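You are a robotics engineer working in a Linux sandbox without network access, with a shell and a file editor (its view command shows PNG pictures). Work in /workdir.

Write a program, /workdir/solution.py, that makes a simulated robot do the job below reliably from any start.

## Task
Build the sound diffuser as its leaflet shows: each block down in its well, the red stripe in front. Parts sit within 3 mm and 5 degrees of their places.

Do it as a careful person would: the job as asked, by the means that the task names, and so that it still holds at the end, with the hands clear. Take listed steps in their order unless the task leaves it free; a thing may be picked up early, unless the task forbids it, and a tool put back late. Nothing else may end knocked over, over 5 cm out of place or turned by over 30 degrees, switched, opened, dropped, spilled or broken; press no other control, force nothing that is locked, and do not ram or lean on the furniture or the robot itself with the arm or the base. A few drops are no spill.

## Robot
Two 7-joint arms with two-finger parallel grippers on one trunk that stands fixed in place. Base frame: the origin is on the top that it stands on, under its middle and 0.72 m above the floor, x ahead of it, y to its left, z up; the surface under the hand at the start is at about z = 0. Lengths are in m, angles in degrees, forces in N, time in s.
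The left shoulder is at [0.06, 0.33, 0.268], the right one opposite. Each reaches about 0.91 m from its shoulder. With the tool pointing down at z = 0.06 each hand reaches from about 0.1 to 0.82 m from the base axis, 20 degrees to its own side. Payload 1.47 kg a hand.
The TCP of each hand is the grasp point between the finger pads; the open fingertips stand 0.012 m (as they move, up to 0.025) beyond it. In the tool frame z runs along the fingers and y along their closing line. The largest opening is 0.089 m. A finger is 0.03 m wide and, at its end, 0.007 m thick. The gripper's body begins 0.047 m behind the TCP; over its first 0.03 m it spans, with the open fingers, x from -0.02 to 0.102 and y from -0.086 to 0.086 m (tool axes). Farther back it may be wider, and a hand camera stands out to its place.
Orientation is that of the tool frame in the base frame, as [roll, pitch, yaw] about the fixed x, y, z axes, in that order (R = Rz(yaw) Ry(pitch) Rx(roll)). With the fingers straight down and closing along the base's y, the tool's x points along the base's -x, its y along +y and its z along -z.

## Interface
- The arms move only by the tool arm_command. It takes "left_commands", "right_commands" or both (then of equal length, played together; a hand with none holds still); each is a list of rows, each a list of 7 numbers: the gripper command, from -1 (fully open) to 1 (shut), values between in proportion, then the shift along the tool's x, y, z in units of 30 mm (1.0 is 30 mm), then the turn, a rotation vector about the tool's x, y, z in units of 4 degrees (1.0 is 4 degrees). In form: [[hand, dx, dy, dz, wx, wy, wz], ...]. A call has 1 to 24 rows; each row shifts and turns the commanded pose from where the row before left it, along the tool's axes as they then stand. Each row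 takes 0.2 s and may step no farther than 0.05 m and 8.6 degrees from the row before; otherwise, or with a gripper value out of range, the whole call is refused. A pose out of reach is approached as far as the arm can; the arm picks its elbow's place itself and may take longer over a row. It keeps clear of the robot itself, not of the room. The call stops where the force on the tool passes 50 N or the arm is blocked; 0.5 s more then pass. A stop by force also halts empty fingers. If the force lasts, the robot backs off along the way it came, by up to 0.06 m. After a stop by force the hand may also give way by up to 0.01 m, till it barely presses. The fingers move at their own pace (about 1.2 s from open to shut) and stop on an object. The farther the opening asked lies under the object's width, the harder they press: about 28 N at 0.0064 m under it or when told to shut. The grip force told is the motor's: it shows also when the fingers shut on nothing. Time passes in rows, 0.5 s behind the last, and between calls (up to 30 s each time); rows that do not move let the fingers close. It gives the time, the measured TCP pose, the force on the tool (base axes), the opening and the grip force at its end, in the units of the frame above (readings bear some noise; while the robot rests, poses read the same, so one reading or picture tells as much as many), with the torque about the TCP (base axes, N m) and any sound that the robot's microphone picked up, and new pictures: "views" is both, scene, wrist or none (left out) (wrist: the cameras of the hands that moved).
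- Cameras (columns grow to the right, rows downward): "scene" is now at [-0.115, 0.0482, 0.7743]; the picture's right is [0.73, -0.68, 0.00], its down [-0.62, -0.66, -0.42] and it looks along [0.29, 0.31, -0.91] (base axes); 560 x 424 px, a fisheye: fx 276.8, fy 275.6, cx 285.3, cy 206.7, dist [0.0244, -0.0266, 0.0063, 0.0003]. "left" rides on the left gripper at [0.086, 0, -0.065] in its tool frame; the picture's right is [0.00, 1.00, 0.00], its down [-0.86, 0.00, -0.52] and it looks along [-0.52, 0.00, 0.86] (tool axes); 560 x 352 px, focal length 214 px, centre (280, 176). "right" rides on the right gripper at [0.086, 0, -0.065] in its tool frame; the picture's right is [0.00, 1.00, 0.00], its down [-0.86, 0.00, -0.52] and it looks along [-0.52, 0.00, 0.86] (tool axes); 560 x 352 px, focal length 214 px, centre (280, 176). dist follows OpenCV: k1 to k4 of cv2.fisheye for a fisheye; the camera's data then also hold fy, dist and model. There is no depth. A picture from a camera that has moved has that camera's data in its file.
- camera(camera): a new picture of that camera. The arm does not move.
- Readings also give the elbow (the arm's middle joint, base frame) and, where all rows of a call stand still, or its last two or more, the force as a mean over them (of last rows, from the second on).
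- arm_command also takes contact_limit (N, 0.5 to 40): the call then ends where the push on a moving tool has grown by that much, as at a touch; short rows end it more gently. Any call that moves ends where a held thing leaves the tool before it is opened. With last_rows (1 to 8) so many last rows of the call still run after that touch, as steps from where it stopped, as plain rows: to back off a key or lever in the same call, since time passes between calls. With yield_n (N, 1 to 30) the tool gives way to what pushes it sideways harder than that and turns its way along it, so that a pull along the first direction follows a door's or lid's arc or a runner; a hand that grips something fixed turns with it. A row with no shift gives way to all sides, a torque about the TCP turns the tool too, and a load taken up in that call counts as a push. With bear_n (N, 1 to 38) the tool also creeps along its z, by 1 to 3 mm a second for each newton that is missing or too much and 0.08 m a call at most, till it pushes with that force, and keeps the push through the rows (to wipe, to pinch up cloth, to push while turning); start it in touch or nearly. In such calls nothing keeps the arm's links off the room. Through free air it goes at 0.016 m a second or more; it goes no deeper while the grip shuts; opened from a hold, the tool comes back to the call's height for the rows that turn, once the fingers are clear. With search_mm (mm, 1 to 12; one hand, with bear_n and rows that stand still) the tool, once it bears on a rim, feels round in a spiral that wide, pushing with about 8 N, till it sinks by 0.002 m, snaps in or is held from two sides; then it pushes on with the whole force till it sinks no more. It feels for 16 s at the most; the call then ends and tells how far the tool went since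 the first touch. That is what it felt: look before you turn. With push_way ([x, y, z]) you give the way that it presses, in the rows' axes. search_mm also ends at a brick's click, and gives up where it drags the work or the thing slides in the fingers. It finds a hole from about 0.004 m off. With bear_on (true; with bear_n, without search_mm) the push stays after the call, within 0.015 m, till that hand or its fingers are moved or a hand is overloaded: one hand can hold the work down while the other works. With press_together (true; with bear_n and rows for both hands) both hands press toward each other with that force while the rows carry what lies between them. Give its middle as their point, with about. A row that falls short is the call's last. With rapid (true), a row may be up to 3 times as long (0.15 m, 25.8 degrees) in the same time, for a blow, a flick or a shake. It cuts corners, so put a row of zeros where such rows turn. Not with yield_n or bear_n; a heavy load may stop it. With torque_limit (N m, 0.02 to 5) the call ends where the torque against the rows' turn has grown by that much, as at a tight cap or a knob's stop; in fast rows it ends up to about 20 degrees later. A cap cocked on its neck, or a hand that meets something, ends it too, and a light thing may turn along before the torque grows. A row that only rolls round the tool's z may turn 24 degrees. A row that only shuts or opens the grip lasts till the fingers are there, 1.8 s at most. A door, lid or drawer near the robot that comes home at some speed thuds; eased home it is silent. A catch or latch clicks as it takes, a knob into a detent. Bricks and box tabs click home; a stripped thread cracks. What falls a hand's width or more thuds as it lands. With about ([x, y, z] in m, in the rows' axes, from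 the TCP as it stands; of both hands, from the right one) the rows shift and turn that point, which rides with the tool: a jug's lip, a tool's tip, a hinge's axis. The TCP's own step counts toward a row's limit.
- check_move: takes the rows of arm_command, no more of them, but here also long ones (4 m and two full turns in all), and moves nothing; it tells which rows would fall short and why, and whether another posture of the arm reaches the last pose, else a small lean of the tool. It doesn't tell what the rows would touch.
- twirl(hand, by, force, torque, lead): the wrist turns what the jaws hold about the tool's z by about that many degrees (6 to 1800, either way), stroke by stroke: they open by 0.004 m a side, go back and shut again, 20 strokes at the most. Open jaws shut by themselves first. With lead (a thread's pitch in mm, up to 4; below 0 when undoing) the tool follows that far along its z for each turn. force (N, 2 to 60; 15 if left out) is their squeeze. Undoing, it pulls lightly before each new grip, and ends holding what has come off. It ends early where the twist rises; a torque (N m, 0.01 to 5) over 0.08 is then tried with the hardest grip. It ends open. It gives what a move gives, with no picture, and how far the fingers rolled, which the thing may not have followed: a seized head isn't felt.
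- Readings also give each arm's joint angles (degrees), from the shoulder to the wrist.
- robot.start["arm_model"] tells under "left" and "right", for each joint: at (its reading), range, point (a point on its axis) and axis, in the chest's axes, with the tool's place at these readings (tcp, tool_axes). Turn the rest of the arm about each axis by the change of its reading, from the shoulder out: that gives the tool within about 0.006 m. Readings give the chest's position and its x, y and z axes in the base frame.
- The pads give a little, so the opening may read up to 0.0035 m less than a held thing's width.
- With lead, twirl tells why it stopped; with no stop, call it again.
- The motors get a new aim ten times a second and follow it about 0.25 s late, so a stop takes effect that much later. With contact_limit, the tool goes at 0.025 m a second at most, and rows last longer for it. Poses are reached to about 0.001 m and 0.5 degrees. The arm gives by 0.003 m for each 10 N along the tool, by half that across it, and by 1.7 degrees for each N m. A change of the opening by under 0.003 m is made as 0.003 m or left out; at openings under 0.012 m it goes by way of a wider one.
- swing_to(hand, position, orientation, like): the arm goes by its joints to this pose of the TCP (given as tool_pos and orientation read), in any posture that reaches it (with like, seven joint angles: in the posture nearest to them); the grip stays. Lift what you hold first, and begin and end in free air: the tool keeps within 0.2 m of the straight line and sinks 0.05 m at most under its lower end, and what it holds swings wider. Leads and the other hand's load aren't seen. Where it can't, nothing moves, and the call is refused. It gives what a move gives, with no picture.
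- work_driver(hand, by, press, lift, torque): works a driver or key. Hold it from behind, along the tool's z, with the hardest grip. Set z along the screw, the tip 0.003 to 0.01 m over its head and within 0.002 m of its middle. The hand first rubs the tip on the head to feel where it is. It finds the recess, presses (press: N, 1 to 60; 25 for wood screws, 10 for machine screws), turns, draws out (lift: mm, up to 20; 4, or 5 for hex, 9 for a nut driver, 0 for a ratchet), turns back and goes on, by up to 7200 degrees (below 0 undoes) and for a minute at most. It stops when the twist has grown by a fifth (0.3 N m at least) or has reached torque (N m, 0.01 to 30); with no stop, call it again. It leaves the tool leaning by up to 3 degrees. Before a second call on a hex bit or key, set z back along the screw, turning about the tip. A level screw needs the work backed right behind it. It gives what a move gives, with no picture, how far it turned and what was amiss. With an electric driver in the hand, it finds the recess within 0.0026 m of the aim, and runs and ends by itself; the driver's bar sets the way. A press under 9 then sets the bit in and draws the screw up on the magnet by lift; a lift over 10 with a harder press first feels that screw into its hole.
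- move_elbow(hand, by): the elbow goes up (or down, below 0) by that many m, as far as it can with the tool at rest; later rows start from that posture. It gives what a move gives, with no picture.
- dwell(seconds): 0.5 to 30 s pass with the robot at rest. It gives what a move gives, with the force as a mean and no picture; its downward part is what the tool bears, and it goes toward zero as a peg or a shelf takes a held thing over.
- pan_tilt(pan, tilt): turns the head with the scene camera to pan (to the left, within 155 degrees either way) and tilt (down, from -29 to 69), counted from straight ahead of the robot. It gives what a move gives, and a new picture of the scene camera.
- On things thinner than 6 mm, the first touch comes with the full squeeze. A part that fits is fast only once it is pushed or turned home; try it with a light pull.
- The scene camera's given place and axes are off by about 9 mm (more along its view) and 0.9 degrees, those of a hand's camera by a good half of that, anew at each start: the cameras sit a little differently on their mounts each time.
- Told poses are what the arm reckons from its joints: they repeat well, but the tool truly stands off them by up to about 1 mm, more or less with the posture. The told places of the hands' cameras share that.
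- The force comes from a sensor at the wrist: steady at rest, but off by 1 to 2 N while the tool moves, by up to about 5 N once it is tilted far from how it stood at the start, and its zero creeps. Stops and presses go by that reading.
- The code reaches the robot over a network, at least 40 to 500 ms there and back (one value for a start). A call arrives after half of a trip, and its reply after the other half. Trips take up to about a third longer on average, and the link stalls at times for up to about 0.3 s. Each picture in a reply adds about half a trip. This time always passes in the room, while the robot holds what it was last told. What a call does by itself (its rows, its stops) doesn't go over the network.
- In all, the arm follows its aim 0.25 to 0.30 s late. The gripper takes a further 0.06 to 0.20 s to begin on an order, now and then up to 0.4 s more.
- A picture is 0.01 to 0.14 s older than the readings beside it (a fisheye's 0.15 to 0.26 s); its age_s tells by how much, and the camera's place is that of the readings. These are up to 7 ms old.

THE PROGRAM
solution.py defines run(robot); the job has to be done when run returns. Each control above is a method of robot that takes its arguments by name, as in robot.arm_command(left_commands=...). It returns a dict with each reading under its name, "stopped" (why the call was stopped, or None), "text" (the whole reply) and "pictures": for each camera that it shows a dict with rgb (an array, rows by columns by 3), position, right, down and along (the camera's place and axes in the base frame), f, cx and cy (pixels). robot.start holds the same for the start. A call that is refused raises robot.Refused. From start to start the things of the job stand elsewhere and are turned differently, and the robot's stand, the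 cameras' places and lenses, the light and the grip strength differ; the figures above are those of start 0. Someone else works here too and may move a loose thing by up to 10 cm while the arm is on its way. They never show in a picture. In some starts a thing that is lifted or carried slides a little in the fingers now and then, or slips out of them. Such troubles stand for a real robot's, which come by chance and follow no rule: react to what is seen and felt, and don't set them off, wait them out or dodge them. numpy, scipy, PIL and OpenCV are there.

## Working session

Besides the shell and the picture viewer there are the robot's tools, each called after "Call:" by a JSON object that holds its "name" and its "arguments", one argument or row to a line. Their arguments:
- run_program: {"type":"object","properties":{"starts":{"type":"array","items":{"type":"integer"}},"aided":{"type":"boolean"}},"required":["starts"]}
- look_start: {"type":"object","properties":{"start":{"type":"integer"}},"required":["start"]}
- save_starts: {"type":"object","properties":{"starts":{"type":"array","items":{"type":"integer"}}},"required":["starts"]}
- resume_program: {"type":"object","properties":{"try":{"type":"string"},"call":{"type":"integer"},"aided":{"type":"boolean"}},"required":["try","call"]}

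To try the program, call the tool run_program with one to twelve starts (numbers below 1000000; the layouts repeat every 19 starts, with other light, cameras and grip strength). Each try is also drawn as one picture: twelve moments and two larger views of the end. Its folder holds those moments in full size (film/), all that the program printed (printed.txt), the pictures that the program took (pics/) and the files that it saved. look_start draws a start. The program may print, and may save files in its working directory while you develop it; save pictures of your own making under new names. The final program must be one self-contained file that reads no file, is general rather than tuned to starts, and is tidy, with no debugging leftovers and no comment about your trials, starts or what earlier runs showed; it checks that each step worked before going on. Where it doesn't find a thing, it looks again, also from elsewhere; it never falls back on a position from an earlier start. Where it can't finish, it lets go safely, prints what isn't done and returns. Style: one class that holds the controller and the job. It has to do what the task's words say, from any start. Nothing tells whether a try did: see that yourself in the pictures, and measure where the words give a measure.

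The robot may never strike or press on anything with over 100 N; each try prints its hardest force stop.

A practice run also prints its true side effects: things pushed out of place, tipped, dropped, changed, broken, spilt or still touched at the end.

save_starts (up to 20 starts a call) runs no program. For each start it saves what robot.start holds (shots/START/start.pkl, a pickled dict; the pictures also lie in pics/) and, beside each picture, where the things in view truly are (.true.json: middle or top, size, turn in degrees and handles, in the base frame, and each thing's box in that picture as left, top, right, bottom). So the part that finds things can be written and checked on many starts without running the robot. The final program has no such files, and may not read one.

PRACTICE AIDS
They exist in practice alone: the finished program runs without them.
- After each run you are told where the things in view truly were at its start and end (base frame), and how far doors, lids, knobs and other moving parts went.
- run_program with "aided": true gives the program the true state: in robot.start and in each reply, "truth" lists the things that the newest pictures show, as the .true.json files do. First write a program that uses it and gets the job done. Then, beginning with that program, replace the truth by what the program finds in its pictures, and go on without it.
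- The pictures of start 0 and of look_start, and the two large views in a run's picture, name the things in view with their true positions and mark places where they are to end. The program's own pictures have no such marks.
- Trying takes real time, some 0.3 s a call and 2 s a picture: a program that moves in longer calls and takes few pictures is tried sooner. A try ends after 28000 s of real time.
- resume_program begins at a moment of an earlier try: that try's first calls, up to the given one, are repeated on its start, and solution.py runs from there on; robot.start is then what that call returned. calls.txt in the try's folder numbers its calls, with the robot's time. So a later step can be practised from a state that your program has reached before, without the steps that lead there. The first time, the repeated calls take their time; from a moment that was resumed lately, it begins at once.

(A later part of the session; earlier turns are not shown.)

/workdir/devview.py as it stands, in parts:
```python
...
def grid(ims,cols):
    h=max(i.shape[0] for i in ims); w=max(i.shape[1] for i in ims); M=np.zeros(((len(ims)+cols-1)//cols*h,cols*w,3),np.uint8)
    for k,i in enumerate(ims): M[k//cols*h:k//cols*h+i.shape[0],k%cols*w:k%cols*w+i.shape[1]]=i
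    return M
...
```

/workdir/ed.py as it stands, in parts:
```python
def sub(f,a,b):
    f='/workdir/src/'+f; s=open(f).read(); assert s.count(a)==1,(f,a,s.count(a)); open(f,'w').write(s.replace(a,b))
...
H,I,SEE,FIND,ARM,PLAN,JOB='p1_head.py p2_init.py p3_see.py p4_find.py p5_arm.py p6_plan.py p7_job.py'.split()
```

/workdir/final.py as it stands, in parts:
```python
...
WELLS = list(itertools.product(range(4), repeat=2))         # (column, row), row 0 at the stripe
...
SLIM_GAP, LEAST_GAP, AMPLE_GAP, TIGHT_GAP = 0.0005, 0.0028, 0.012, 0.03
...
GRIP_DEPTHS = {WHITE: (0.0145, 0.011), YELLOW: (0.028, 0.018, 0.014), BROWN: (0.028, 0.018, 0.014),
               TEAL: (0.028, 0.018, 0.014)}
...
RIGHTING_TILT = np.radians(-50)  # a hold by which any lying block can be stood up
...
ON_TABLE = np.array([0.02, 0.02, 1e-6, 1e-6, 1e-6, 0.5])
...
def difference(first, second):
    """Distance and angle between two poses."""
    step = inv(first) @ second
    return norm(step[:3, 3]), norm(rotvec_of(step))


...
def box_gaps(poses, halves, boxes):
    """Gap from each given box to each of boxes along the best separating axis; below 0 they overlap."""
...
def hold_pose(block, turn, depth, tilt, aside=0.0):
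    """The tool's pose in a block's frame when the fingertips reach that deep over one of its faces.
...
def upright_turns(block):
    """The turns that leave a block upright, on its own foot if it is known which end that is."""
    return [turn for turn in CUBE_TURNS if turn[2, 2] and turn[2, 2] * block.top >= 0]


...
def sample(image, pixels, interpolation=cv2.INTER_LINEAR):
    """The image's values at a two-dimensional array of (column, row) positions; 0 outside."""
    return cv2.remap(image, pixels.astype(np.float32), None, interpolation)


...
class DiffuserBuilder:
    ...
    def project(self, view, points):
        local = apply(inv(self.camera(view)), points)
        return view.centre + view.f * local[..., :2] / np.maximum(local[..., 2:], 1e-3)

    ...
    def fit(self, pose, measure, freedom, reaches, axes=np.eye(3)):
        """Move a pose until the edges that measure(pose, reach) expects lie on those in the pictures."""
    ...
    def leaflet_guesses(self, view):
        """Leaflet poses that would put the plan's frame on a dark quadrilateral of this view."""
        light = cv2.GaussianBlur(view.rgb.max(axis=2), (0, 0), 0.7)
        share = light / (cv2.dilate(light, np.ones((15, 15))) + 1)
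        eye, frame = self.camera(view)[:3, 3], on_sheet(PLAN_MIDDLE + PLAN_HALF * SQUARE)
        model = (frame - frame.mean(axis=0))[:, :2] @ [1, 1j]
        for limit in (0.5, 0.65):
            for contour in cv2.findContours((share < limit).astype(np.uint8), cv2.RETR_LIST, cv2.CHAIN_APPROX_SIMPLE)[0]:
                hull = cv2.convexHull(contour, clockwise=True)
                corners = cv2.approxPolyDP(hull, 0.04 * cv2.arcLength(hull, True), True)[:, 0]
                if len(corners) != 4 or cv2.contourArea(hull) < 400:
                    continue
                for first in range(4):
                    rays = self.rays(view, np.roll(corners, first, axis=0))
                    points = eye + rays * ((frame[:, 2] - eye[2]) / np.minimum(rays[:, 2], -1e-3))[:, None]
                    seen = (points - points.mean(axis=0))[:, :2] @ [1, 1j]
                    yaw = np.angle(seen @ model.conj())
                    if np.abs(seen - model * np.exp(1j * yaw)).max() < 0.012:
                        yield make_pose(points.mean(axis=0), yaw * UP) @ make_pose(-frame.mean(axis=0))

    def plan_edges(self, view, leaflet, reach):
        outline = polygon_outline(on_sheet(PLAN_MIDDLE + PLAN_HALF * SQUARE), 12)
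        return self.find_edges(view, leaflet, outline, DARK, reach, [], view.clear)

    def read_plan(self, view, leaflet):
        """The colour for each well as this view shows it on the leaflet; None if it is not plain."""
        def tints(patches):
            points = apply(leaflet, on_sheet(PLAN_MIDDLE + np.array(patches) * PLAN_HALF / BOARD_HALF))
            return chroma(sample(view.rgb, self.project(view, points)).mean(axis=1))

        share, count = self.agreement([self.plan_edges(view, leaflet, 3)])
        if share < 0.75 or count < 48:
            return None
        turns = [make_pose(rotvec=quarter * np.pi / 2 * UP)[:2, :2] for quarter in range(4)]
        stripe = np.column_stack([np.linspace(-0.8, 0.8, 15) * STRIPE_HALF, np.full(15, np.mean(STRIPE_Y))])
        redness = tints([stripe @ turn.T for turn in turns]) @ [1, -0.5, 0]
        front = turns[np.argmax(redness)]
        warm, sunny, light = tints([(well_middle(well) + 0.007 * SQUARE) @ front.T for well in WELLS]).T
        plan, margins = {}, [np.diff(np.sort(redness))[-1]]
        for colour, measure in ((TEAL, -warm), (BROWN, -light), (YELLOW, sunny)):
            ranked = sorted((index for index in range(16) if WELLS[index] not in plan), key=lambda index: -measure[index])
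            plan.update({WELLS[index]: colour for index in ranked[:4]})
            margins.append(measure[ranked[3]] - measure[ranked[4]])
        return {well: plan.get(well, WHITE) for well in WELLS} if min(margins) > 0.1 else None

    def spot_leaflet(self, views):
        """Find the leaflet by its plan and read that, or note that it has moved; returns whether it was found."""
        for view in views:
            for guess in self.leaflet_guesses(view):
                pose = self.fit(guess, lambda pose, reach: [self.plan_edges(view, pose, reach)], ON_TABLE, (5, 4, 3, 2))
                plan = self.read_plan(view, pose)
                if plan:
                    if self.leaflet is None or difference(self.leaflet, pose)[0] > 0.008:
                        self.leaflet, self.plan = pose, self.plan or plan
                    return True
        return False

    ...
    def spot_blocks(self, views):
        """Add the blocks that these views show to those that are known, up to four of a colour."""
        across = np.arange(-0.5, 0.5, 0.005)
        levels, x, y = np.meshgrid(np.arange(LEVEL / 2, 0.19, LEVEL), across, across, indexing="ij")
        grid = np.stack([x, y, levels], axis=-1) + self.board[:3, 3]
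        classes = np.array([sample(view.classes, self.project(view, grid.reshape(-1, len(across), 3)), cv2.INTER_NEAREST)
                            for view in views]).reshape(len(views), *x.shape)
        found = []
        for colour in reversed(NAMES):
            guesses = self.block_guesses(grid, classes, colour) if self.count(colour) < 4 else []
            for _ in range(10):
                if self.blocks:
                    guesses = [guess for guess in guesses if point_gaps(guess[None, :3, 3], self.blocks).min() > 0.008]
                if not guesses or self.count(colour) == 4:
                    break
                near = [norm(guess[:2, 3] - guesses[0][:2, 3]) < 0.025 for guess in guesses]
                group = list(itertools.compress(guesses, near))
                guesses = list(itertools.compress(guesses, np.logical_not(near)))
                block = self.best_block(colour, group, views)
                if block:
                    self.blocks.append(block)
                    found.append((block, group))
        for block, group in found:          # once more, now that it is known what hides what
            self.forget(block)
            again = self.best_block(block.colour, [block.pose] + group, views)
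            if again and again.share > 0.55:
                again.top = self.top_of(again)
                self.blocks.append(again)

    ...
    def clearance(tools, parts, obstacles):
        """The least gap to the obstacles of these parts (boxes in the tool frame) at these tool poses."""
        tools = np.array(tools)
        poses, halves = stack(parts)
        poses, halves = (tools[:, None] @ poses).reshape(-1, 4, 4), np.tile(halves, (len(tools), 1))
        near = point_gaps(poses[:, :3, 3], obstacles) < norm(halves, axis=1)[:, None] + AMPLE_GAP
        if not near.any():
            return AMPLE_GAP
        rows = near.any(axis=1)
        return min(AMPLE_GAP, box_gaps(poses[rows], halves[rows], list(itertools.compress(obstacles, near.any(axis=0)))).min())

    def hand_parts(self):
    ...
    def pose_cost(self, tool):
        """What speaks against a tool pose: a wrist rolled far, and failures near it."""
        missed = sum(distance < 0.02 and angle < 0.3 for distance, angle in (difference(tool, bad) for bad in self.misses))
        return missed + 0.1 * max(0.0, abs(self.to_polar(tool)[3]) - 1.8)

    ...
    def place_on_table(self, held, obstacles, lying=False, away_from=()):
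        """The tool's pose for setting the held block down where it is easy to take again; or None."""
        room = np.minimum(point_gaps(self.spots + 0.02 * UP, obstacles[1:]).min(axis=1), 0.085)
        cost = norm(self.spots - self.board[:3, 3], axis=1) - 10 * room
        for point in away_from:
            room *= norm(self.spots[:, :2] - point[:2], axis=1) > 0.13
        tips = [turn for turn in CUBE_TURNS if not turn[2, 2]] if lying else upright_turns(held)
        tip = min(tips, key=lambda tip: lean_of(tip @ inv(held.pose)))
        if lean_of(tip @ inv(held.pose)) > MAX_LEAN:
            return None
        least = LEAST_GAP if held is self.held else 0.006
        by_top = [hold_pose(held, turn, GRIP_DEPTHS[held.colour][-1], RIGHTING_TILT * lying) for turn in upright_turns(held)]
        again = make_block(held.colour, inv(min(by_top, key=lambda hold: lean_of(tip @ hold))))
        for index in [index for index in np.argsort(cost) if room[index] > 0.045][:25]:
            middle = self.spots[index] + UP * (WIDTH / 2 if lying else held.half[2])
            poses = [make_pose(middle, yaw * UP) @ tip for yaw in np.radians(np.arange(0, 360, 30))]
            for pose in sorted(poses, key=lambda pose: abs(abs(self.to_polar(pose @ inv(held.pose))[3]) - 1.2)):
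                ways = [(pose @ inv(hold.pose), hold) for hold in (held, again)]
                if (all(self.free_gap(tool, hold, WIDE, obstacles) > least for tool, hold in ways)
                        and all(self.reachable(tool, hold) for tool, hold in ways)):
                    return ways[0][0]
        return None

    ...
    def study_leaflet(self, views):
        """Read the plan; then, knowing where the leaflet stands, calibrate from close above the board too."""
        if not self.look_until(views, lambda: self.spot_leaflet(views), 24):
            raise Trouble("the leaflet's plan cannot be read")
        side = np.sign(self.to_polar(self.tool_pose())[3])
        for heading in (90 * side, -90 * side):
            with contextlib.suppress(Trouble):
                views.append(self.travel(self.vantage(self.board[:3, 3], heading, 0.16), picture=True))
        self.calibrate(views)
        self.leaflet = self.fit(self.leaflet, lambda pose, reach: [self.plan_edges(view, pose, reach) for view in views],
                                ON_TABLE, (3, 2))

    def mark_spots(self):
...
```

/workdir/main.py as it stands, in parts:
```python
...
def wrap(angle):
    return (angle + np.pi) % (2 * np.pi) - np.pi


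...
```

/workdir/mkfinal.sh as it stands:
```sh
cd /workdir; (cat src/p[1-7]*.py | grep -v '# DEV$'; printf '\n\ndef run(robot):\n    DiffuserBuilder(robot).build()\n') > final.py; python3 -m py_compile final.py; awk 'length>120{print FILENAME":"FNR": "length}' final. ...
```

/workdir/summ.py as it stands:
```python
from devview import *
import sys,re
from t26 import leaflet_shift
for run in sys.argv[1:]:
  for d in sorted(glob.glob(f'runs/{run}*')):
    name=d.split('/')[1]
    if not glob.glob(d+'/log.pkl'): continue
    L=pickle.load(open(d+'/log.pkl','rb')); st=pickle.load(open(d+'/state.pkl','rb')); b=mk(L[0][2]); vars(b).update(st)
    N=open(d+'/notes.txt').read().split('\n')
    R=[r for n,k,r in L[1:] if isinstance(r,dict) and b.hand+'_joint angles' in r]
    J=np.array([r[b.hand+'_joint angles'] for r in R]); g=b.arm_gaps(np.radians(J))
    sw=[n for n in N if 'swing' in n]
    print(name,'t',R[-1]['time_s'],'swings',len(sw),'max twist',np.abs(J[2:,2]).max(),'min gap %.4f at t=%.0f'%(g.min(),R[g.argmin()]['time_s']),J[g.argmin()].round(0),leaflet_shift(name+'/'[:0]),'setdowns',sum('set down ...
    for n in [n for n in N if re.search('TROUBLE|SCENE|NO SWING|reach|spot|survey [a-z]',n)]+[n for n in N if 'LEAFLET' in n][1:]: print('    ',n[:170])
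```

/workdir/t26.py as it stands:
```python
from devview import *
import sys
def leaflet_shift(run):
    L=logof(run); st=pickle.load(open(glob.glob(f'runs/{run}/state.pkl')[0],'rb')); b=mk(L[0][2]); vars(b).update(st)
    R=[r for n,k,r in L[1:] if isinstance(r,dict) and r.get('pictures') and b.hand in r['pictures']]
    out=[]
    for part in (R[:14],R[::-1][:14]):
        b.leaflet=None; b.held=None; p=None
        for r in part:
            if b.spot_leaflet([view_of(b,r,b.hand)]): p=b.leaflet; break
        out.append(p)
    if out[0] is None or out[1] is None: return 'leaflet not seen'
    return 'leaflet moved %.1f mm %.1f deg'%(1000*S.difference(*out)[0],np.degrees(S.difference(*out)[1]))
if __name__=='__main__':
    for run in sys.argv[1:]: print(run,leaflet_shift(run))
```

```bash
cd /workdir; cat ed.py; cat > tidy1.py <<'EOF'
from ed import *
sub(FIND, """            for contour in cv2.findContours((share < limit).astype(np.uint8), cv2.RETR_LIST, cv2.CHAIN_APPROX_SIMPLE)[0]:
""", """            contours, _ = cv2.findContours((share < limit).astype(np.uint8), cv2.RETR_LIST, cv2.CHAIN_APPROX_SIMPLE)
            for contour in contours:
""")
sub(FIND, """            ranked = sorted((index for index in range(16) if WELLS[index] not in plan), key=lambda index: -measure[index])
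""", """            ranked = [index for index in np.argsort(-measure) if WELLS[index] not in plan]
""")
sub(FIND, """        classes = np.array([sample(view.classes, self.project(view, grid.reshape(-1, len(across), 3)), cv2.INTER_NEAREST)
                            for view in views]).reshape(len(views), *x.shape)
""", """        lines = grid.reshape(-1, len(across), 3)
        classes = np.array([sample(view.classes, self.project(view, lines), cv2.INTER_NEAREST).reshape(x.shape)
                            for view in views])
""")
sub(ARM, """        rows = near.any(axis=1)
        return min(AMPLE_GAP, box_gaps(poses[rows], halves[rows], list(itertools.compress(obstacles, near.any(axis=0)))).min())
""", """        rows, nearby = near.any(axis=1), list(itertools.compress(obstacles, near.any(axis=0)))
        return min(AMPLE_GAP, box_gaps(poses[rows], halves[rows], nearby).min())
""")
sub(PLAN, """        missed = sum(distance < 0.02 and angle < 0.3 for distance, angle in (difference(tool, bad) for bad in self.misses))
""", """        offsets = [difference(tool, miss) for miss in self.misses]
        missed = sum(distance < 0.02 and angle < 0.3 for distance, angle in offsets)
""")
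sub(PLAN, """        by_top = [hold_pose(held, turn, GRIP_DEPTHS[held.colour][-1], RIGHTING_TILT * lying) for turn in upright_turns(held)]
""", """        depth = GRIP_DEPTHS[held.colour][-1]
        by_top = [hold_pose(held, turn, depth, RIGHTING_TILT * lying) for turn in upright_turns(held)]
""")
sub(JOB, """        self.leaflet = self.fit(self.leaflet, lambda pose, reach: [self.plan_edges(view, pose, reach) for view in views],
                                ON_TABLE, (3, 2))
""", """        self.leaflet = self.fit_leaflet(self.leaflet, views, (3, 2))
""")
sub(FIND, """    def read_plan(self, view, leaflet):
""", """    def fit_leaflet(self, guess, views, reaches):
        def measure(pose, reach):
            return [self.plan_edges(view, pose, reach) for view in views]

        return self.fit(guess, measure, ON_TABLE, reaches)

    def read_plan(self, view, leaflet):
""")
sub(FIND, """                pose = self.fit(guess, lambda pose, reach: [self.plan_edges(view, pose, reach)], ON_TABLE, (5, 4, 3, 2))
""", """                pose = self.fit_leaflet(guess, [view], (5, 4, 3, 2))
""")
EOF
python3 tidy1.py; tail -c 200 src/p3_see.py | cat -A | tail -4; head -c 200 src/p4_find.py | cat -A | head -4; tail -c 300 src/p4_find.py | cat -A | tail -5; grep -n "def lose" -B4 src/*.py
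cat > unused.py <<'EOF'
import ast,re,sys,collections
src=open('final.py').read(); tree=ast.parse(src)
names=collections.Counter(); attrs=collections.Counter(); stores=set(); attr_stores=set()
for n in ast.walk(tree):
    if isinstance(n,ast.Name):
        if isinstance(n.ctx,ast.Load): names[n.id]+=1
    if isinstance(n,ast.Attribute):
        if isinstance(n.ctx,ast.Load): attrs[n.attr]+=1
        else: attr_stores.add(n.attr)
for n in tree.body:
    if isinstance(n,ast.Assign):
        for t in ast.walk(n.targets[0]):
            if isinstance(t,ast.Name) and not names[t.id]: print('unused const',t.id)
    if isinstance(n,ast.FunctionDef) and not names[n.name]: print('unused func',n.name)
    if isinstance(n,(ast.Import,ast.ImportFrom)):
        for a in n.names:
            if not names[a.asname or a.name]: print('unused import',a.name)
    if isinstance(n,ast.ClassDef):
        for m in n.body:
            if isinstance(m,ast.FunctionDef) and not attrs[m.name]: print('unused method',m.name)
for a in attr_stores:
    if not attrs[a]: print('attr never read',a)
for f in ast.walk(tree):
    if isinstance(f,ast.FunctionDef):
        loads={n.id for n in ast.walk(f) if isinstance(n,ast.Name) and isinstance(n.ctx,ast.Load)}
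        st={n.id for n in ast.walk(f) if isinstance(n,ast.Name) and isinstance(n.ctx,ast.Store)}|{a.arg for a in f.args.args}
        for s in st-loads-{'_','self'}: print('unused local',f.name,s)
# undefined names
import builtins
defined=set(dir(builtins))
for n in ast.walk(tree):
    if isinstance(n,ast.Name) and isinstance(n.ctx,ast.Store): defined.add(n.id)
    if isinstance(n,(ast.FunctionDef,ast.ClassDef)): defined.add(n.name)
    if isinstance(n,ast.arg): defined.add(n.arg)
    if isinstance(n,ast.alias): defined.add(n.asname or n.name)
    if isinstance(n,ast.ExceptHandler) and n.name: defined.add(n.name)
print('undefined',set(names)-defined)
meths={m.name for n in tree.body if isinstance(n,ast.ClassDef) for m in n.body if isinstance(m,ast.FunctionDef)}
for n in ast.walk(tree):
    if isinstance(n,ast.Attribute) and isinstance(n.value,ast.Name) and n.value.id=='self' and n.attr not in meths|attr_stores: print('unknown attr',n.attr)
L=src.split('\n')
for i,l in enumerate(L):
    if l.startswith('    def ') and L[i-1].strip() and not L[i-1].strip().startswith('@'): print('no blank before',i+1,l)
    if i>2 and not L[i-1] and not L[i-2] and (l.startswith(' ') or not l): print('double blank',i+1,l)
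EOF
bash mkfinal.sh; python3 unused.py
```

```text
def sub(f,a,b):
    f='/workdir/src/'+f; s=open(f).read(); assert s.count(a)==1,(f,a,s.count(a)); open(f,'w').write(s.replace(a,b))
def between(f,a,b,new):
    f='/workdir/src/'+f; s=open(f).read(); i=s.index(a); j=s.index(b,i) if b else len(s); open(f,'w').write(s[:i]+new+s[j:])
H,I,SEE,FIND,ARM,PLAN,JOB='p1_head.py p2_init.py p3_see.py p4_find.py p5_arm.py p6_plan.py p7_job.py'.split()
vstack(rows), np.concatenate(errors), max(0.6, reach / 4), offset, freedom)$
            self.board = nudged(self.board, step[:6])$
            self.mount = self.mount @ make_pose(step[6:9], step[9:])$
$
$
    # ------------------------------------------------------------------ finding the things$
$
    def spot_board(self, views):$
gone(self, block, views):$
        """Whether enough of a block's place is in sight and too little of that has its colour; wells are shady."""$
        classes = self.classes_in(block, views)$
        return len(classes) >= 8 and np.mean(classes == block.colour) < (0.35 if block.well is None else 0.1)$
src/p4_find.py-177-        if abs(axis[2]) > 0.7:
src/p4_find.py-178-            return np.sign(axis[2])
src/p4_find.py-179-        return np.sign(axis[:2] @ (block.pose[:2, 3] - self.feet.get(block.colour, block.pose[:2, 3])))
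src/p4_find.py-180-
src/p4_find.py:181:    def lose(self, block, pose):
python3.13: No module named pyflakes
unused func wrap
unused method __init__
unused func run
undefined set()
double blank 330 
double blank 331 
double blank 594     # ------------------------------------------------------------------ finding the things
```

```bash
cd /workdir; grep -n "wrap(" src/*.py *.py | grep -v "^solution\|^final" | head; tail -c 120 src/p1_head.py | cat -A | tail -5; head -3 src/p2_init.py | cat -A; cat src/p8_dev.py; cat mk.sh
```

```text
src/p1_head.py:100:def wrap(angle):
main.py:100:def wrap(angle):
t2.py:9:        out+=' %s %.2f %5.0f %5.0f %5.0f |'%(h[0],sc,*((p[:2,3]-c)*1000),np.degrees(S.wrap(S.yaw_of(p)-y)))
moved = make_pose(pose[:3, 3] + step[:3], step[3:])$
    moved[:3, :3] = moved[:3, :3] @ pose[:3, :3]$
    return moved$
$
$
$
$
class DiffuserBuilder:$

    def note(self, text):
        self.notes.append(f"[{self.reading['time_s']:.0f}] {text}")
cd /workdir; python3 -c "import devview" && cat main.py tail_rec.py tail_dev.py > solution.py
```

```bash
cd /workdir; python3 - <<'EOF'
from ed import *
sub(H,'''def wrap(angle):
    return (angle + np.pi) % (2 * np.pi) - np.pi


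''','')
for f in (H,SEE):
    p='src/'+f; s=open(p).read().rstrip('\n')+'\n'; open(p,'w').write(s)
EOF
bash mkfinal.sh; python3 unused.py; bash mk.sh; grep -n "DEV" src/*.py | wc -l; cat tail_dev.py | head -40
```

```text
python3.13: No module named pyflakes
unused method __init__
unused func run
undefined set()
26


def run(robot):
    import time
    rec = _Recorder(robot); b = DiffuserBuilder(rec); t = time.process_time()
    try:
        b.build()
    finally:
        rec.save(); open('notes.txt', 'w').write('\n'.join(b.notes) + '\n')
        import pickle
        pickle.dump({k: v for k, v in vars(b).items() if k not in ('robot', 'reading')}, open('state.pkl', 'wb'))
        print('cpu %.0f' % (time.process_time() - t))
```

Call:
{"name": "run_program", "arguments": {
  "starts": [10,14,15,17,18,13],
  "aided": true
}}

```text
start 10: the program ran to its end; ended at 761 s after 340 calls; force stops 0; side effects: none; picture: runs/021_start10/film.png
truly, at the start (base frame, m): diffuser board middle [0.506, 0.365, 0.019], turned -92.0 degrees; white diffuser block middle [0.671, 0.327, 0.015], turned 130.0 degrees; white diffuser block middle [0.641, 0.585, 0.015], turned 73.0 degrees; white diffuser block middle [0.593, 0.203, 0.015], turned 61.0 degrees; white diffuser block middle [0.687, 0.655, 0.015], turned -89.0 degrees; yellow diffuser block middle [0.505, 0.225, 0.026], turned 90.0 degrees; yellow diffuser block middle [0.557, 0.547, 0.026], turned 13.0 degrees; yellow diffuser block middle [0.42, 0.22, 0.026], turned 95.0 degrees; yellow diffuser block middle [0.482, 0.545, 0.026], turned -84.0 degrees; brown diffuser block middle [0.51, 0.138, 0.037], turned 99.0 degrees; brown diffuser block middle [0.409, 0.512, 0.037], turned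 87.0 degrees; brown diffuser block middle [0.616, 0.077, 0.037], turned 73.0 degrees; brown diffuser block middle [0.515, 0.652, 0.037], turned 78.0 degrees; teal diffuser block middle [0.438, 0.145, 0.048], turned 83.0 degrees; teal diffuser block middle [0.491, 0.071, 0.048], turned 103.0 degrees; teal diffuser block middle [0.348, 0.641, 0.048], turned 117.0 degrees
truly, at the end (base frame, m): diffuser board middle [0.506, 0.365, 0.019], turned -92.0 degrees; white diffuser block middle [0.474, 0.432, 0.041], turned 88.0 degrees; white diffuser block middle [0.559, 0.342, 0.041], turned 88.0 degrees; white diffuser block middle [0.426, 0.302, 0.041], turned 88.0 degrees; white diffuser block middle [0.516, 0.387, 0.041], turned -91.0 degrees; yellow diffuser block middle [0.561, 0.429, 0.052], turned 88.0 degrees; yellow diffuser block middle [0.47, 0.344, 0.052], turned -2.0 degrees; yellow diffuser block middle [0.514, 0.299, 0.052], turned 88.0 degrees; yellow diffuser block middle [0.428, 0.389, 0.052], turned -92.0 degrees; brown diffuser block middle [0.473, 0.388, 0.063], turned 88.0 degrees; brown diffuser block middle [0.518, 0.431, 0.063], turned -1.0 degrees; brown diffuser block middle [0.426, 0.345, 0.063], turned 88.0 degrees; brown diffuser block middle [0.558, 0.297, 0.063], turned -2.0 degrees; teal diffuser block middle [0.56, 0.386, 0.074], turned 88.0 degrees; teal diffuser block middle [0.514, 0.343, 0.074], turned 178.0 degrees; teal diffuser block middle [0.47, 0.3, 0.074], turned 88.0 degrees
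Trying again: stopped in row 5 (left hand): the held thing left the tool; the commanded pose is now the measured one.
Done: all 16 blocks are down in their wells.
cpu 33

start 14: the program ran to its end; ended at 648 s after 334 calls; force stops 0; side effects: none; picture: runs/021_start14/film.png
truly, at the start (base frame, m): diffuser board middle [0.458, 0.38, 0.019], turned 90.0 degrees; white diffuser block middle [0.651, 0.325, 0.015], turned 117.0 degrees; white diffuser block middle [0.554, 0.546, 0.015], turned 100.0 degrees; white diffuser block middle [0.558, 0.143, 0.015], turned 68.0 degrees; white diffuser block middle [0.604, 0.685, 0.015], turned 91.0 degrees; yellow diffuser block middle [0.485, 0.233, 0.026], turned 66.0 degrees; yellow diffuser block middle [0.672, 0.452, 0.026], turned -95.0 degrees; yellow diffuser block middle [0.398, 0.227, 0.026], turned 75.0 degrees; yellow diffuser block middle [0.468, 0.581, 0.026], turned 66.0 degrees; brown diffuser block middle [0.476, 0.138, 0.037], turned 76.0 degrees; brown diffuser block middle [0.39, 0.531, 0.037], turned 110.0 degrees; brown diffuser block middle [0.663, 0.166, 0.037], turned 71.0 degrees; brown diffuser block middle [0.498, 0.646, 0.037], turned 94.0 degrees; teal diffuser block middle [0.398, 0.144, 0.048], turned 95.0 degrees; teal diffuser block middle [0.502, 0.066, 0.048], turned 114.0 degrees; teal diffuser block middle [0.382, 0.631, 0.048], turned 120.0 degrees
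truly, at the end (base frame, m): diffuser board middle [0.458, 0.38, 0.019], turned 90.0 degrees; white diffuser block middle [0.536, 0.446, 0.041], turned 90.0 degrees; white diffuser block middle [0.404, 0.403, 0.041], turned 90.0 degrees; white diffuser block middle [0.493, 0.314, 0.041], turned 180.0 degrees; white diffuser block middle [0.448, 0.358, 0.041], turned 90.0 degrees; yellow diffuser block middle [0.536, 0.358, 0.052], turned 90.0 degrees; yellow diffuser block middle [0.492, 0.402, 0.052], turned -179.0 degrees; yellow diffuser block middle [0.404, 0.314, 0.052], turned 90.0 degrees; yellow diffuser block middle [0.448, 0.446, 0.052], turned -90.0 degrees; brown diffuser block middle [0.448, 0.315, 0.063], turned 90.0 degrees; brown diffuser block middle [0.404, 0.446, 0.063], turned 0.0 degrees; brown diffuser block middle [0.492, 0.358, 0.063], turned -180.0 degrees; brown diffuser block middle [0.536, 0.402, 0.063], turned 0.0 degrees; teal diffuser block middle [0.536, 0.314, 0.074], turned -180.0 degrees; teal diffuser block middle [0.448, 0.402, 0.074], turned 90.0 degrees; teal diffuser block middle [0.492, 0.446, 0.074], turned -90.0 degrees
Trying again: the hand did not get down to the block.
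Done: all 16 blocks are down in their wells.
cpu 34

start 15: the program ran to its end; ended at 613 s after 298 calls; force stops 0; side effects: none; picture: runs/021_start15/film.png
truly, at the start (base frame, m): diffuser board middle [0.489, 0.389, 0.019], turned 94.0 degrees; white diffuser block middle [0.69, 0.29, 0.015], turned 132.0 degrees; white diffuser block middle [0.66, 0.555, 0.015], turned 105.0 degrees; white diffuser block middle [0.593, 0.136, 0.015], turned 80.0 degrees; white diffuser block middle [0.603, 0.705, 0.015], turned 113.0 degrees; yellow diffuser block middle [0.478, 0.244, 0.026], turned 99.0 degrees; yellow diffuser block middle [0.664, 0.465, 0.026], turned 87.0 degrees; yellow diffuser block middle [0.416, 0.219, 0.026], turned 91.0 degrees; yellow diffuser block middle [0.495, 0.554, 0.026], turned 63.0 degrees; brown diffuser block middle [0.485, 0.153, 0.037], turned -19.0 degrees; brown diffuser block middle [0.409, 0.557, 0.037], turned 99.0 degrees; brown diffuser block middle [0.673, 0.167, 0.037], turned 143.0 degrees; brown diffuser block middle [0.49, 0.63, 0.037], turned 97.0 degrees; teal diffuser block middle [0.408, 0.153, 0.048], turned 84.0 degrees; teal diffuser block middle [0.492, 0.046, 0.048], turned 102.0 degrees; teal diffuser block middle [0.395, 0.645, 0.048], turned 104.0 degrees
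truly, at the end (base frame, m): diffuser board middle [0.489, 0.389, 0.019], turned 94.0 degrees; white diffuser block middle [0.527, 0.325, 0.041], turned -176.0 degrees; white diffuser block middle [0.48, 0.366, 0.041], turned 94.0 degrees; white diffuser block middle [0.434, 0.407, 0.041], turned 94.0 degrees; white diffuser block middle [0.563, 0.461, 0.041], turned 94.0 degrees; yellow diffuser block middle [0.475, 0.455, 0.052], turned 93.0 degrees; yellow diffuser block middle [0.522, 0.413, 0.052], turned 3.0 degrees; yellow diffuser block middle [0.439, 0.32, 0.052], turned 93.0 degrees; yellow diffuser block middle [0.568, 0.372, 0.052], turned 94.0 degrees; brown diffuser block middle [0.483, 0.322, 0.063], turned 4.0 degrees; brown diffuser block middle [0.431, 0.451, 0.063], turned 3.0 degrees; brown diffuser block middle [0.524, 0.369, 0.063], turned -176.0 degrees; brown diffuser block middle [0.565, 0.416, 0.063], turned 3.0 degrees; teal diffuser block middle [0.518, 0.457, 0.074], turned 94.0 degrees; teal diffuser block middle [0.477, 0.41, 0.074], turned 93.0 degrees; teal diffuser block middle [0.437, 0.364, 0.074], turned 4.0 degrees
Done: all 16 blocks are down in their wells.
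cpu 47

start 17: the program ran to its end; ended at 601 s after 317 calls; force stops 0; side effects: none; picture: runs/021_start17/film.png
truly, at the start (base frame, m): diffuser board middle [0.47, 0.389, 0.019], turned 89.0 degrees; white diffuser block middle [0.671, 0.35, 0.015], turned -35.0 degrees; white diffuser block middle [0.7, 0.582, 0.015], turned 70.0 degrees; white diffuser block middle [0.703, 0.246, 0.015], turned 57.0 degrees; white diffuser block middle [0.622, 0.723, 0.015], turned 168.0 degrees; yellow diffuser block middle [0.512, 0.24, 0.026], turned -126.0 degrees; yellow diffuser block middle [0.628, 0.517, 0.026], turned 155.0 degrees; yellow diffuser block middle [0.413, 0.248, 0.026], turned 75.0 degrees; yellow diffuser block middle [0.487, 0.532, 0.026], turned 80.0 degrees; brown diffuser block middle [0.517, 0.165, 0.037], turned 104.0 degrees; brown diffuser block middle [0.424, 0.543, 0.037], turned -88.0 degrees; brown diffuser block middle [0.642, 0.113, 0.037], turned 72.0 degrees; brown diffuser block middle [0.521, 0.596, 0.037], turned 84.0 degrees; teal diffuser block middle [0.401, 0.158, 0.048], turned 119.0 degrees; teal diffuser block middle [0.476, 0.054, 0.048], turned 83.0 degrees; teal diffuser block middle [0.425, 0.63, 0.048], turned 90.0 degrees
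truly, at the end (base frame, m): diffuser board middle [0.47, 0.389, 0.019], turned 89.0 degrees; white diffuser block middle [0.503, 0.323, 0.041], turned -1.0 degrees; white diffuser block middle [0.459, 0.368, 0.041], turned 89.0 degrees; white diffuser block middle [0.416, 0.413, 0.041], turned 89.0 degrees; white diffuser block middle [0.549, 0.454, 0.041], turned 89.0 degrees; yellow diffuser block middle [0.548, 0.366, 0.052], turned -91.0 degrees; yellow diffuser block middle [0.461, 0.456, 0.052], turned -1.0 degrees; yellow diffuser block middle [0.415, 0.325, 0.052], turned 89.0 degrees; yellow diffuser block middle [0.505, 0.41, 0.052], turned 89.0 degrees; brown diffuser block middle [0.418, 0.456, 0.063], turned 89.0 degrees; brown diffuser block middle [0.548, 0.41, 0.063], turned -1.0 degrees; brown diffuser block middle [0.503, 0.367, 0.063], turned 179.0 degrees; brown diffuser block middle [0.459, 0.323, 0.063], turned 89.0 degrees; teal diffuser block middle [0.415, 0.368, 0.074], turned 179.0 degrees; teal diffuser block middle [0.46, 0.412, 0.074], turned 89.0 degrees; teal diffuser block middle [0.505, 0.455, 0.074], turned -92.0 degrees
Done: all 16 blocks are down in their wells.
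cpu 35

start 18: the program ran to its end; ended at 642 s after 321 calls; force stops 0; side effects: none; picture: runs/021_start18/film.png
truly, at the start (base frame, m): diffuser board middle [0.498, 0.393, 0.019], turned -90.0 degrees; white diffuser block middle [0.678, 0.261, 0.015], turned 60.0 degrees; white diffuser block middle [0.564, 0.605, 0.015], turned 130.0 degrees; white diffuser block middle [0.683, 0.187, 0.015], turned 111.0 degrees; white diffuser block middle [0.611, 0.729, 0.015], turned 103.0 degrees; yellow diffuser block middle [0.485, 0.235, 0.026], turned -104.0 degrees; yellow diffuser block middle [0.674, 0.462, 0.026], turned 94.0 degrees; yellow diffuser block middle [0.419, 0.234, 0.026], turned 90.0 degrees; yellow diffuser block middle [0.493, 0.572, 0.026], turned 82.0 degrees; brown diffuser block middle [0.517, 0.153, 0.037], turned -72.0 degrees; brown diffuser block middle [0.423, 0.549, 0.037], turned -160.0 degrees; brown diffuser block middle [0.667, 0.12, 0.037], turned 99.0 degrees; brown diffuser block middle [0.496, 0.633, 0.037], turned 101.0 degrees; teal diffuser block middle [0.444, 0.166, 0.048], turned 91.0 degrees; teal diffuser block middle [0.514, 0.036, 0.048], turned 86.0 degrees; teal diffuser block middle [0.403, 0.622, 0.048], turned 104.0 degrees
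truly, at the end (base frame, m): diffuser board middle [0.498, 0.393, 0.019], turned -90.0 degrees; white diffuser block middle [0.509, 0.415, 0.041], turned 0.0 degrees; white diffuser block middle [0.42, 0.327, 0.041], turned 90.0 degrees; white diffuser block middle [0.464, 0.459, 0.041], turned 90.0 degrees; white diffuser block middle [0.552, 0.371, 0.041], turned 90.0 degrees; yellow diffuser block middle [0.553, 0.459, 0.052], turned -91.0 degrees; yellow diffuser block middle [0.421, 0.415, 0.052], turned 90.0 degrees; yellow diffuser block middle [0.508, 0.327, 0.052], turned 90.0 degrees; yellow diffuser block middle [0.464, 0.371, 0.052], turned -90.0 degrees; brown diffuser block middle [0.552, 0.326, 0.063], turned -90.0 degrees; brown diffuser block middle [0.508, 0.458, 0.063], turned -90.0 degrees; brown diffuser block middle [0.465, 0.415, 0.063], turned 89.0 degrees; brown diffuser block middle [0.42, 0.371, 0.063], turned 90.0 degrees; teal diffuser block middle [0.42, 0.459, 0.074], turned 180.0 degrees; teal diffuser block middle [0.508, 0.37, 0.074], turned -180.0 degrees; teal diffuser block middle [0.553, 0.414, 0.074], turned 0.0 degrees
Trying again: the fingers did not close on the block.
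Done: all 16 blocks are down in their wells.
cpu 38

start 13: the program ran to its end; ended at 719 s after 340 calls; force stops 0; side effects: none; picture: runs/021_start13/film.png
truly, at the start (base frame, m): diffuser board middle [0.476, 0.375, 0.019], turned 93.0 degrees; white diffuser block middle [0.679, 0.288, 0.015], turned 80.0 degrees; white diffuser block middle [0.658, 0.546, 0.015], turned 103.0 degrees; white diffuser block middle [0.574, 0.203, 0.015], turned 55.0 degrees; white diffuser block middle [0.483, 0.698, 0.015], turned 166.0 degrees; yellow diffuser block middle [0.5, 0.227, 0.026], turned -160.0 degrees; yellow diffuser block middle [0.663, 0.417, 0.026], turned 80.0 degrees; yellow diffuser block middle [0.395, 0.23, 0.026], turned 78.0 degrees; yellow diffuser block middle [0.504, 0.533, 0.026], turned 121.0 degrees; brown diffuser block middle [0.503, 0.136, 0.037], turned 87.0 degrees; brown diffuser block middle [0.387, 0.532, 0.037], turned 68.0 degrees; brown diffuser block middle [0.689, 0.164, 0.037], turned 95.0 degrees; brown diffuser block middle [0.521, 0.608, 0.037], turned 94.0 degrees; teal diffuser block middle [0.436, 0.149, 0.048], turned 95.0 degrees; teal diffuser block middle [0.52, 0.026, 0.048], turned 94.0 degrees; teal diffuser block middle [0.378, 0.613, 0.048], turned 103.0 degrees
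truly, at the end (base frame, m): diffuser board middle [0.477, 0.375, 0.019], turned 93.0 degrees; white diffuser block middle [0.551, 0.444, 0.041], turned 2.0 degrees; white diffuser block middle [0.467, 0.352, 0.041], turned 93.0 degrees; white diffuser block middle [0.422, 0.394, 0.041], turned 93.0 degrees; white diffuser block middle [0.514, 0.311, 0.041], turned -177.0 degrees; yellow diffuser block middle [0.464, 0.44, 0.052], turned -177.0 degrees; yellow diffuser block middle [0.509, 0.398, 0.052], turned 93.0 degrees; yellow diffuser block middle [0.426, 0.306, 0.052], turned 93.0 degrees; yellow diffuser block middle [0.556, 0.356, 0.052], turned 93.0 degrees; brown diffuser block middle [0.47, 0.309, 0.063], turned 93.0 degrees; brown diffuser block middle [0.42, 0.438, 0.063], turned 2.0 degrees; brown diffuser block middle [0.554, 0.401, 0.063], turned 2.0 degrees; brown diffuser block middle [0.512, 0.354, 0.063], turned 93.0 degrees; teal diffuser block middle [0.507, 0.442, 0.074], turned 93.0 degrees; teal diffuser block middle [0.465, 0.396, 0.074], turned 93.0 degrees; teal diffuser block middle [0.558, 0.312, 0.074], turned 93.0 degrees
Trying again: stopped in row 3 (left hand): the held thing left the tool; the commanded pose is now the measured one.
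Done: all 16 blocks are down in their wells.
cpu 31
```

```bash
cd /workdir; python3 summ.py runs/021 2>&1 | tail -20; grep -n "" runs/021_start14/notes.txt | sed -n 1,60p | cut -c1-170
```

```text
1:[8] swing [  12  -19  -22  116   -7   82 -126] [ -15  -18    0  116    0   82 -133] 1.4 s None
2:[13] swing [  74  -67  -39  127  -38  110 -139] [  -8  -39    0  131    0   88 -137] 2.5 s None
3:[38] LEAFLET [0.331 0.382]
4:[50] survey  views 8 count 16
5:[72] approach white at [0.5573 0.1424 0.015 ] moved 0.7 lean 7 heading -2
6:[72] take [-0.     0.     1.     0.     0.011  0.122] 0.01 cost -0.23
7:[77] TROUBLE the hand did not get down to the block
8:[91] swing [  4   0  21 103   0  77 -70] [  4   0  21 103   0  77 -70] 1.3 s None
9:[94] swing [  4   1  21 103   0  77 -70] [  4   1  21 103   0  77 -70] 1.4 s None
10:[103] swing [-20 -13  12 117   3  76  42] [ -9 -13   2 117   0  76  44] 1.2 s None
11:[106] swing [-21  -3  -9 106  -1  76  64] [-21  -3  -9 107  -1  76  64] 1.1 s None
12:[109] swing [-25   1 -13 102   0  77  70] [-25   1 -13 102   0  77  70] 1.1 s None
13:[111] swing [-25   1 -13 102   0  77  70] [-25   1 -13 102   0  77  70] 1.2 s None
14:[116] survey  views 6 count 16
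15:[128] approach white at [0.5544 0.5458 0.015 ] moved 1.0 lean 0 heading -14
16:[128] take [0.    0.    1.    0.    0.014 0.   ] 0.024 cost -0.79
17:[142] held [-0.2  0.4 -0.1] [-0.   0.7 -0. ] share 0.95 fits 10
18:[142] board [ 0.  -0.4] [  0.71  42.     1.   114.  ]
19:[149] push (2, 3) 0 False high -0.1 off [ 0.5 -0.1] F [-0.7, -0.7, 4.6] 
20:[150] held [-0.1  0.5  0.2] [-0.   0.4  0. ] share 0.95 fits 5
21:[157] approach white at [0.5599 0.083  0.015 ] moved 0.8 lean 7 heading 8
22:[157] take [-0.     0.     1.     0.     0.011  0.122] 0.024 cost -0.26
23:[171] held [-0.3  0.1  0.2] [ 0.8 -0.   0. ] share 0.95 fits 10
24:[171] board [-0.2  0.3] [  0.93  70.     0.98 117.  ]
25:[178] push (0, 1) 0 False high -0.4 off [-0.  0.] F [-2.2, 0.6, 6.3] 
26:[179] held [-0.1 -0.2  0.3] [ 0.8  0.  -0. ] share 0.97 fits 5
27:[189] approach white at [0.6512 0.324  0.015 ] moved 1.0 lean 0 heading -62
28:[189] take [-0.     0.     1.     0.     0.014  0.   ] 0.024 cost -0.82
29:[201] held [0.2 0.1 0.6] [-0.6  0.  -0. ] share 0.97 fits 10
30:[201] board [ 0.  -0.1] [  0.84  79.     0.9  107.  ]
31:[208] push (3, 0) 0 False high -0.1 off [ 0.3 -0.6] F [-1.2, -1.6, 5.6] 
32:[209] held [ 0.3 -0.2  0.1] [0.6 0.  0. ] share 1.00 fits 5
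33:[218] swing [-20  30  -9  91   5  59   4] [-26  30  -2  91   1  59   7] 1.0 s None
34:[221] swing [-25  40 -11  76   8  66  45] [-31  39  -2  76   1  65  48] 1.0 s None
35:[223] approach white at [0.6047 0.6852 0.015 ] moved 0.8 lean 0 heading 56
36:[223] take [0.    0.    1.    0.    0.014 0.   ] 0.024 cost -0.82
37:[236] held [-0.1  0.2 -0.4] [-0.9  0.   0. ] share 0.98 fits 10
38:[236] board [-0.2 -0. ] [  0.96 110.     0.99 101.  ]
39:[243] push (1, 2) 0 False high 0.3 off [ 0.3 -0. ] F [-1.5, -0.1, 6.7] 
40:[244] held [-0.   0.2 -0.4] [-0.7  0.   0. ] share 1.00 fits 5
41:[249] approach yellow at [0.3979 0.2281 0.026 ] moved 0.4 lean 0 heading 93
42:[249] take [0.    0.    1.    0.    0.018 0.   ] 0.024 cost -0.81
43:[258] held [-1.  -0.2 -0. ] [-0.4 -0.   0. ] share 0.99 fits 10
44:[258] board [0.2 0.4] [  0.94 133.     1.    83.  ]
45:[266] push (0, 3) 0 False high 0.2 off [0.6 0.2] F [-0.5, 0.2, 5.0] 
46:[266] held [-0.8 -0.   0.5] [-0.4 -0.   0. ] share 0.85 fits 5
47:[271] approach yellow at [0.485  0.2337 0.026 ] moved 0.3 lean 0 heading 79
48:[271] take [0.    0.    1.    0.    0.028 0.   ] 0.024 cost -1.02
49:[281] held [-0.2 -0.1  0.4] [-0.7 -0.  -0. ] share 1.00 fits 10
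50:[281] board [-0.1 -0.1] [  0.92 132.     0.93  84.  ]
51:[288] push (1, 0) 0 False high -0.3 off [ 0.3 -0. ] F [-1.9, -0.2, 5.6] 
52:[289] held [0.1 0.1 0.3] [-0.5  0.  -0. ] share 0.98 fits 5
53:[297] approach yellow at [0.4685 0.5804 0.026 ] moved 0.6 lean 0 heading 35
54:[297] take [0.    0.    1.    0.    0.028 0.   ] 0.01 cost -0.67
55:[312] held [-0.7 -0.5  0.4] [ 0.1 -0.  -0. ] share 0.88 fits 10
56:[312] board [ 0.2 -0.5] [  0.94 132.     0.9   70.  ]
57:[320] push (3, 2) 0 False high 5.9 off [-1.7 -0.8] F [-0.3, -0.1, -0.3] 
58:[322] push (3, 2) 1 False high -0.2 off [-0.8 -0.8] F [-1.5, -0.6, 9.2] 
59:[323] held [-0.8 -0.5  0.7] [0.5 0.  0. ] share 0.87 fits 5
60:[331] approach yellow at [0.6728 0.4512 0.026 ] moved 0.8 lean 0 heading -17
```

View /workdir/runs/021_start10/film.png

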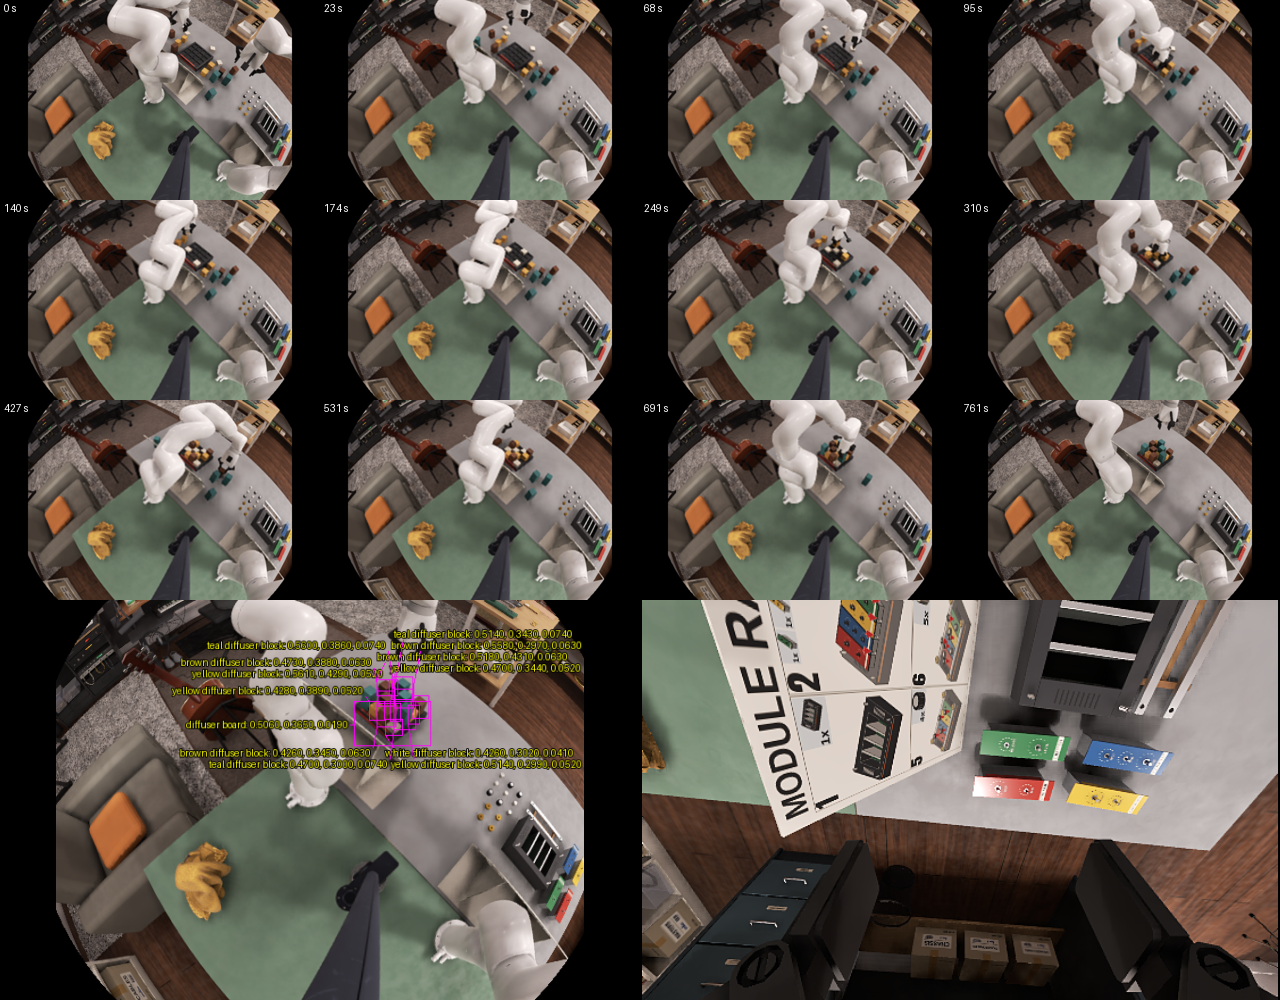

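Call:
{"name": "look_start", "arguments": {
  "start": 10
}}

```text
time_s: 0.0
left_tool_pos: [0.4126, 0.4901, 0.2634]
left_orientation: [180.0, 0.0, 179.9]
left_contact_force: [0.0, 0.0, 0.0]
left_torque: [0.0, 0.0, 0.0]
left_opening: 0.0888
left_grasp_force: 0.1
left_joint angles: [-43.3, -17.9, 16.9, 128.5, 5.5, 68.8, 150.7]
left_elbow: [0.0399, 0.2899, 0.5621]
right_tool_pos: [0.3901, 0.0384, 0.3356]
right_orientation: [180.0, 0.1, -180.0]
right_contact_force: [0.0, 0.0, 0.0]
right_torque: [0.0, 0.0, 0.0]
right_opening: 0.0888
right_grasp_force: 0.1
right_joint angles: [44.2, 3.1, 4.1, 95.7, -0.3, 81.1, -131.7]
right_elbow: [0.1059, -0.2797, 0.5579]
chest position: [0.0001, -0.0001, 0.2679]
chest axes: [[1.0, 0.0, 0.0], [0.0, 1.0, 0.0], [0.0, 0.0, 1.0]]
head pan, tilt: [48.2, 68.8]
pictures: runs/022_start10/pics/000_scene.png, runs/022_start10/pics/000_right.png, runs/022_start10/pics/000_left.png
```

```bash
cd /workdir; python3 summ.py 021 2>&1 | tail -20; cat summ.py | head -30
```

```text
021_start10 t 760.5 swings 11 max twist 28.3 min gap 0.0067 at t=172 [-22.  59.  -6.  59.  -2.  59.  68.] leaflet moved 3.2 mm 0.2 deg setdowns 3 retries 0
     [458] TROUBLE stopped in row 5 (left hand): the held thing left the tool; the commanded pose is now the measured one
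     [493] survey b[0.54  0.516 0.02 ]90 views 6 count 16
021_start13 t 718.4 swings 27 max twist 26.4 min gap 0.0067 at t=121 [-39.  32.  -2. 106.   1.  42.  34.] leaflet moved 1.0 mm 0.1 deg setdowns 0 retries 0
     [198] TROUBLE stopped in row 3 (left hand): the held thing left the tool; the commanded pose is now the measured one
021_start14 t 647.7 swings 17 max twist 38.6 min gap 0.0079 at t=228 [-30.  48.  -4.  78.   4.  54.  56.] leaflet moved 3.0 mm 0.1 deg setdowns 0 retries 2
     [77] TROUBLE the hand did not get down to the block
021_start15 t 613.2 swings 11 max twist 24.5 min gap 0.0165 at t=183 [ -37.   50.    4.   75.   -4.   55. -100.] leaflet moved 0.4 mm 0.1 deg setdowns 0 retries 0
021_start17 t 601.3 swings 17 max twist 21.6 min gap 0.0014 at t=134 [-34.  51.  -4.  73.  11.  51. -55.] leaflet moved 3.0 mm 0.3 deg setdowns 1 retries 0
021_start18 t 641.8 swings 8 max twist 28.4 min gap 0.0107 at t=188 [-33.  55.  -5.  66.   6.  60.  64.] leaflet moved 0.5 mm 0.0 deg setdowns 1 retries 0
     [111] TROUBLE the fingers did not close on the block
from devview import *
import sys,re
from t26 import leaflet_shift
for run in sys.argv[1:]:
  for d in sorted(glob.glob(f'runs/{run}*')):
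    name=d.split('/')[1]
    if not glob.glob(d+'/log.pkl'): continue
    L=pickle.load(open(d+'/log.pkl','rb')); st=pickle.load(open(d+'/state.pkl','rb')); b=mk(L[0][2]); vars(b).update(st)
    N=open(d+'/notes.txt').read().split('\n')
    R=[r for n,k,r in L[1:] if isinstance(r,dict) and b.hand+'_joint angles' in r]
    J=np.array([r[b.hand+'_joint angles'] for r in R]); g=b.arm_gaps(np.radians(J))
    sw=[n for n in N if 'swing' in n]
    print(name,'t',R[-1]['time_s'],'swings',len(sw),'max twist',np.abs(J[2:,2]).max(),'min gap %.4f at t=%.0f'%(g.min(),R[g.argmin()]['time_s']),J[g.argmin()].round(0),leaflet_shift(name+'/'[:0]),'setdowns',sum('set down' in n for n in N),'retries',sum(bool(re.search(r'push \(., .\) [2-9]',n)) for n in N))
    for n in [n for n in N if re.search('TROUBLE|SCENE|NO SWING|reach|spot|survey [a-z]',n)]+[n for n in N if 'LEAFLET' in n][1:]: print('    ',n[:170])
```

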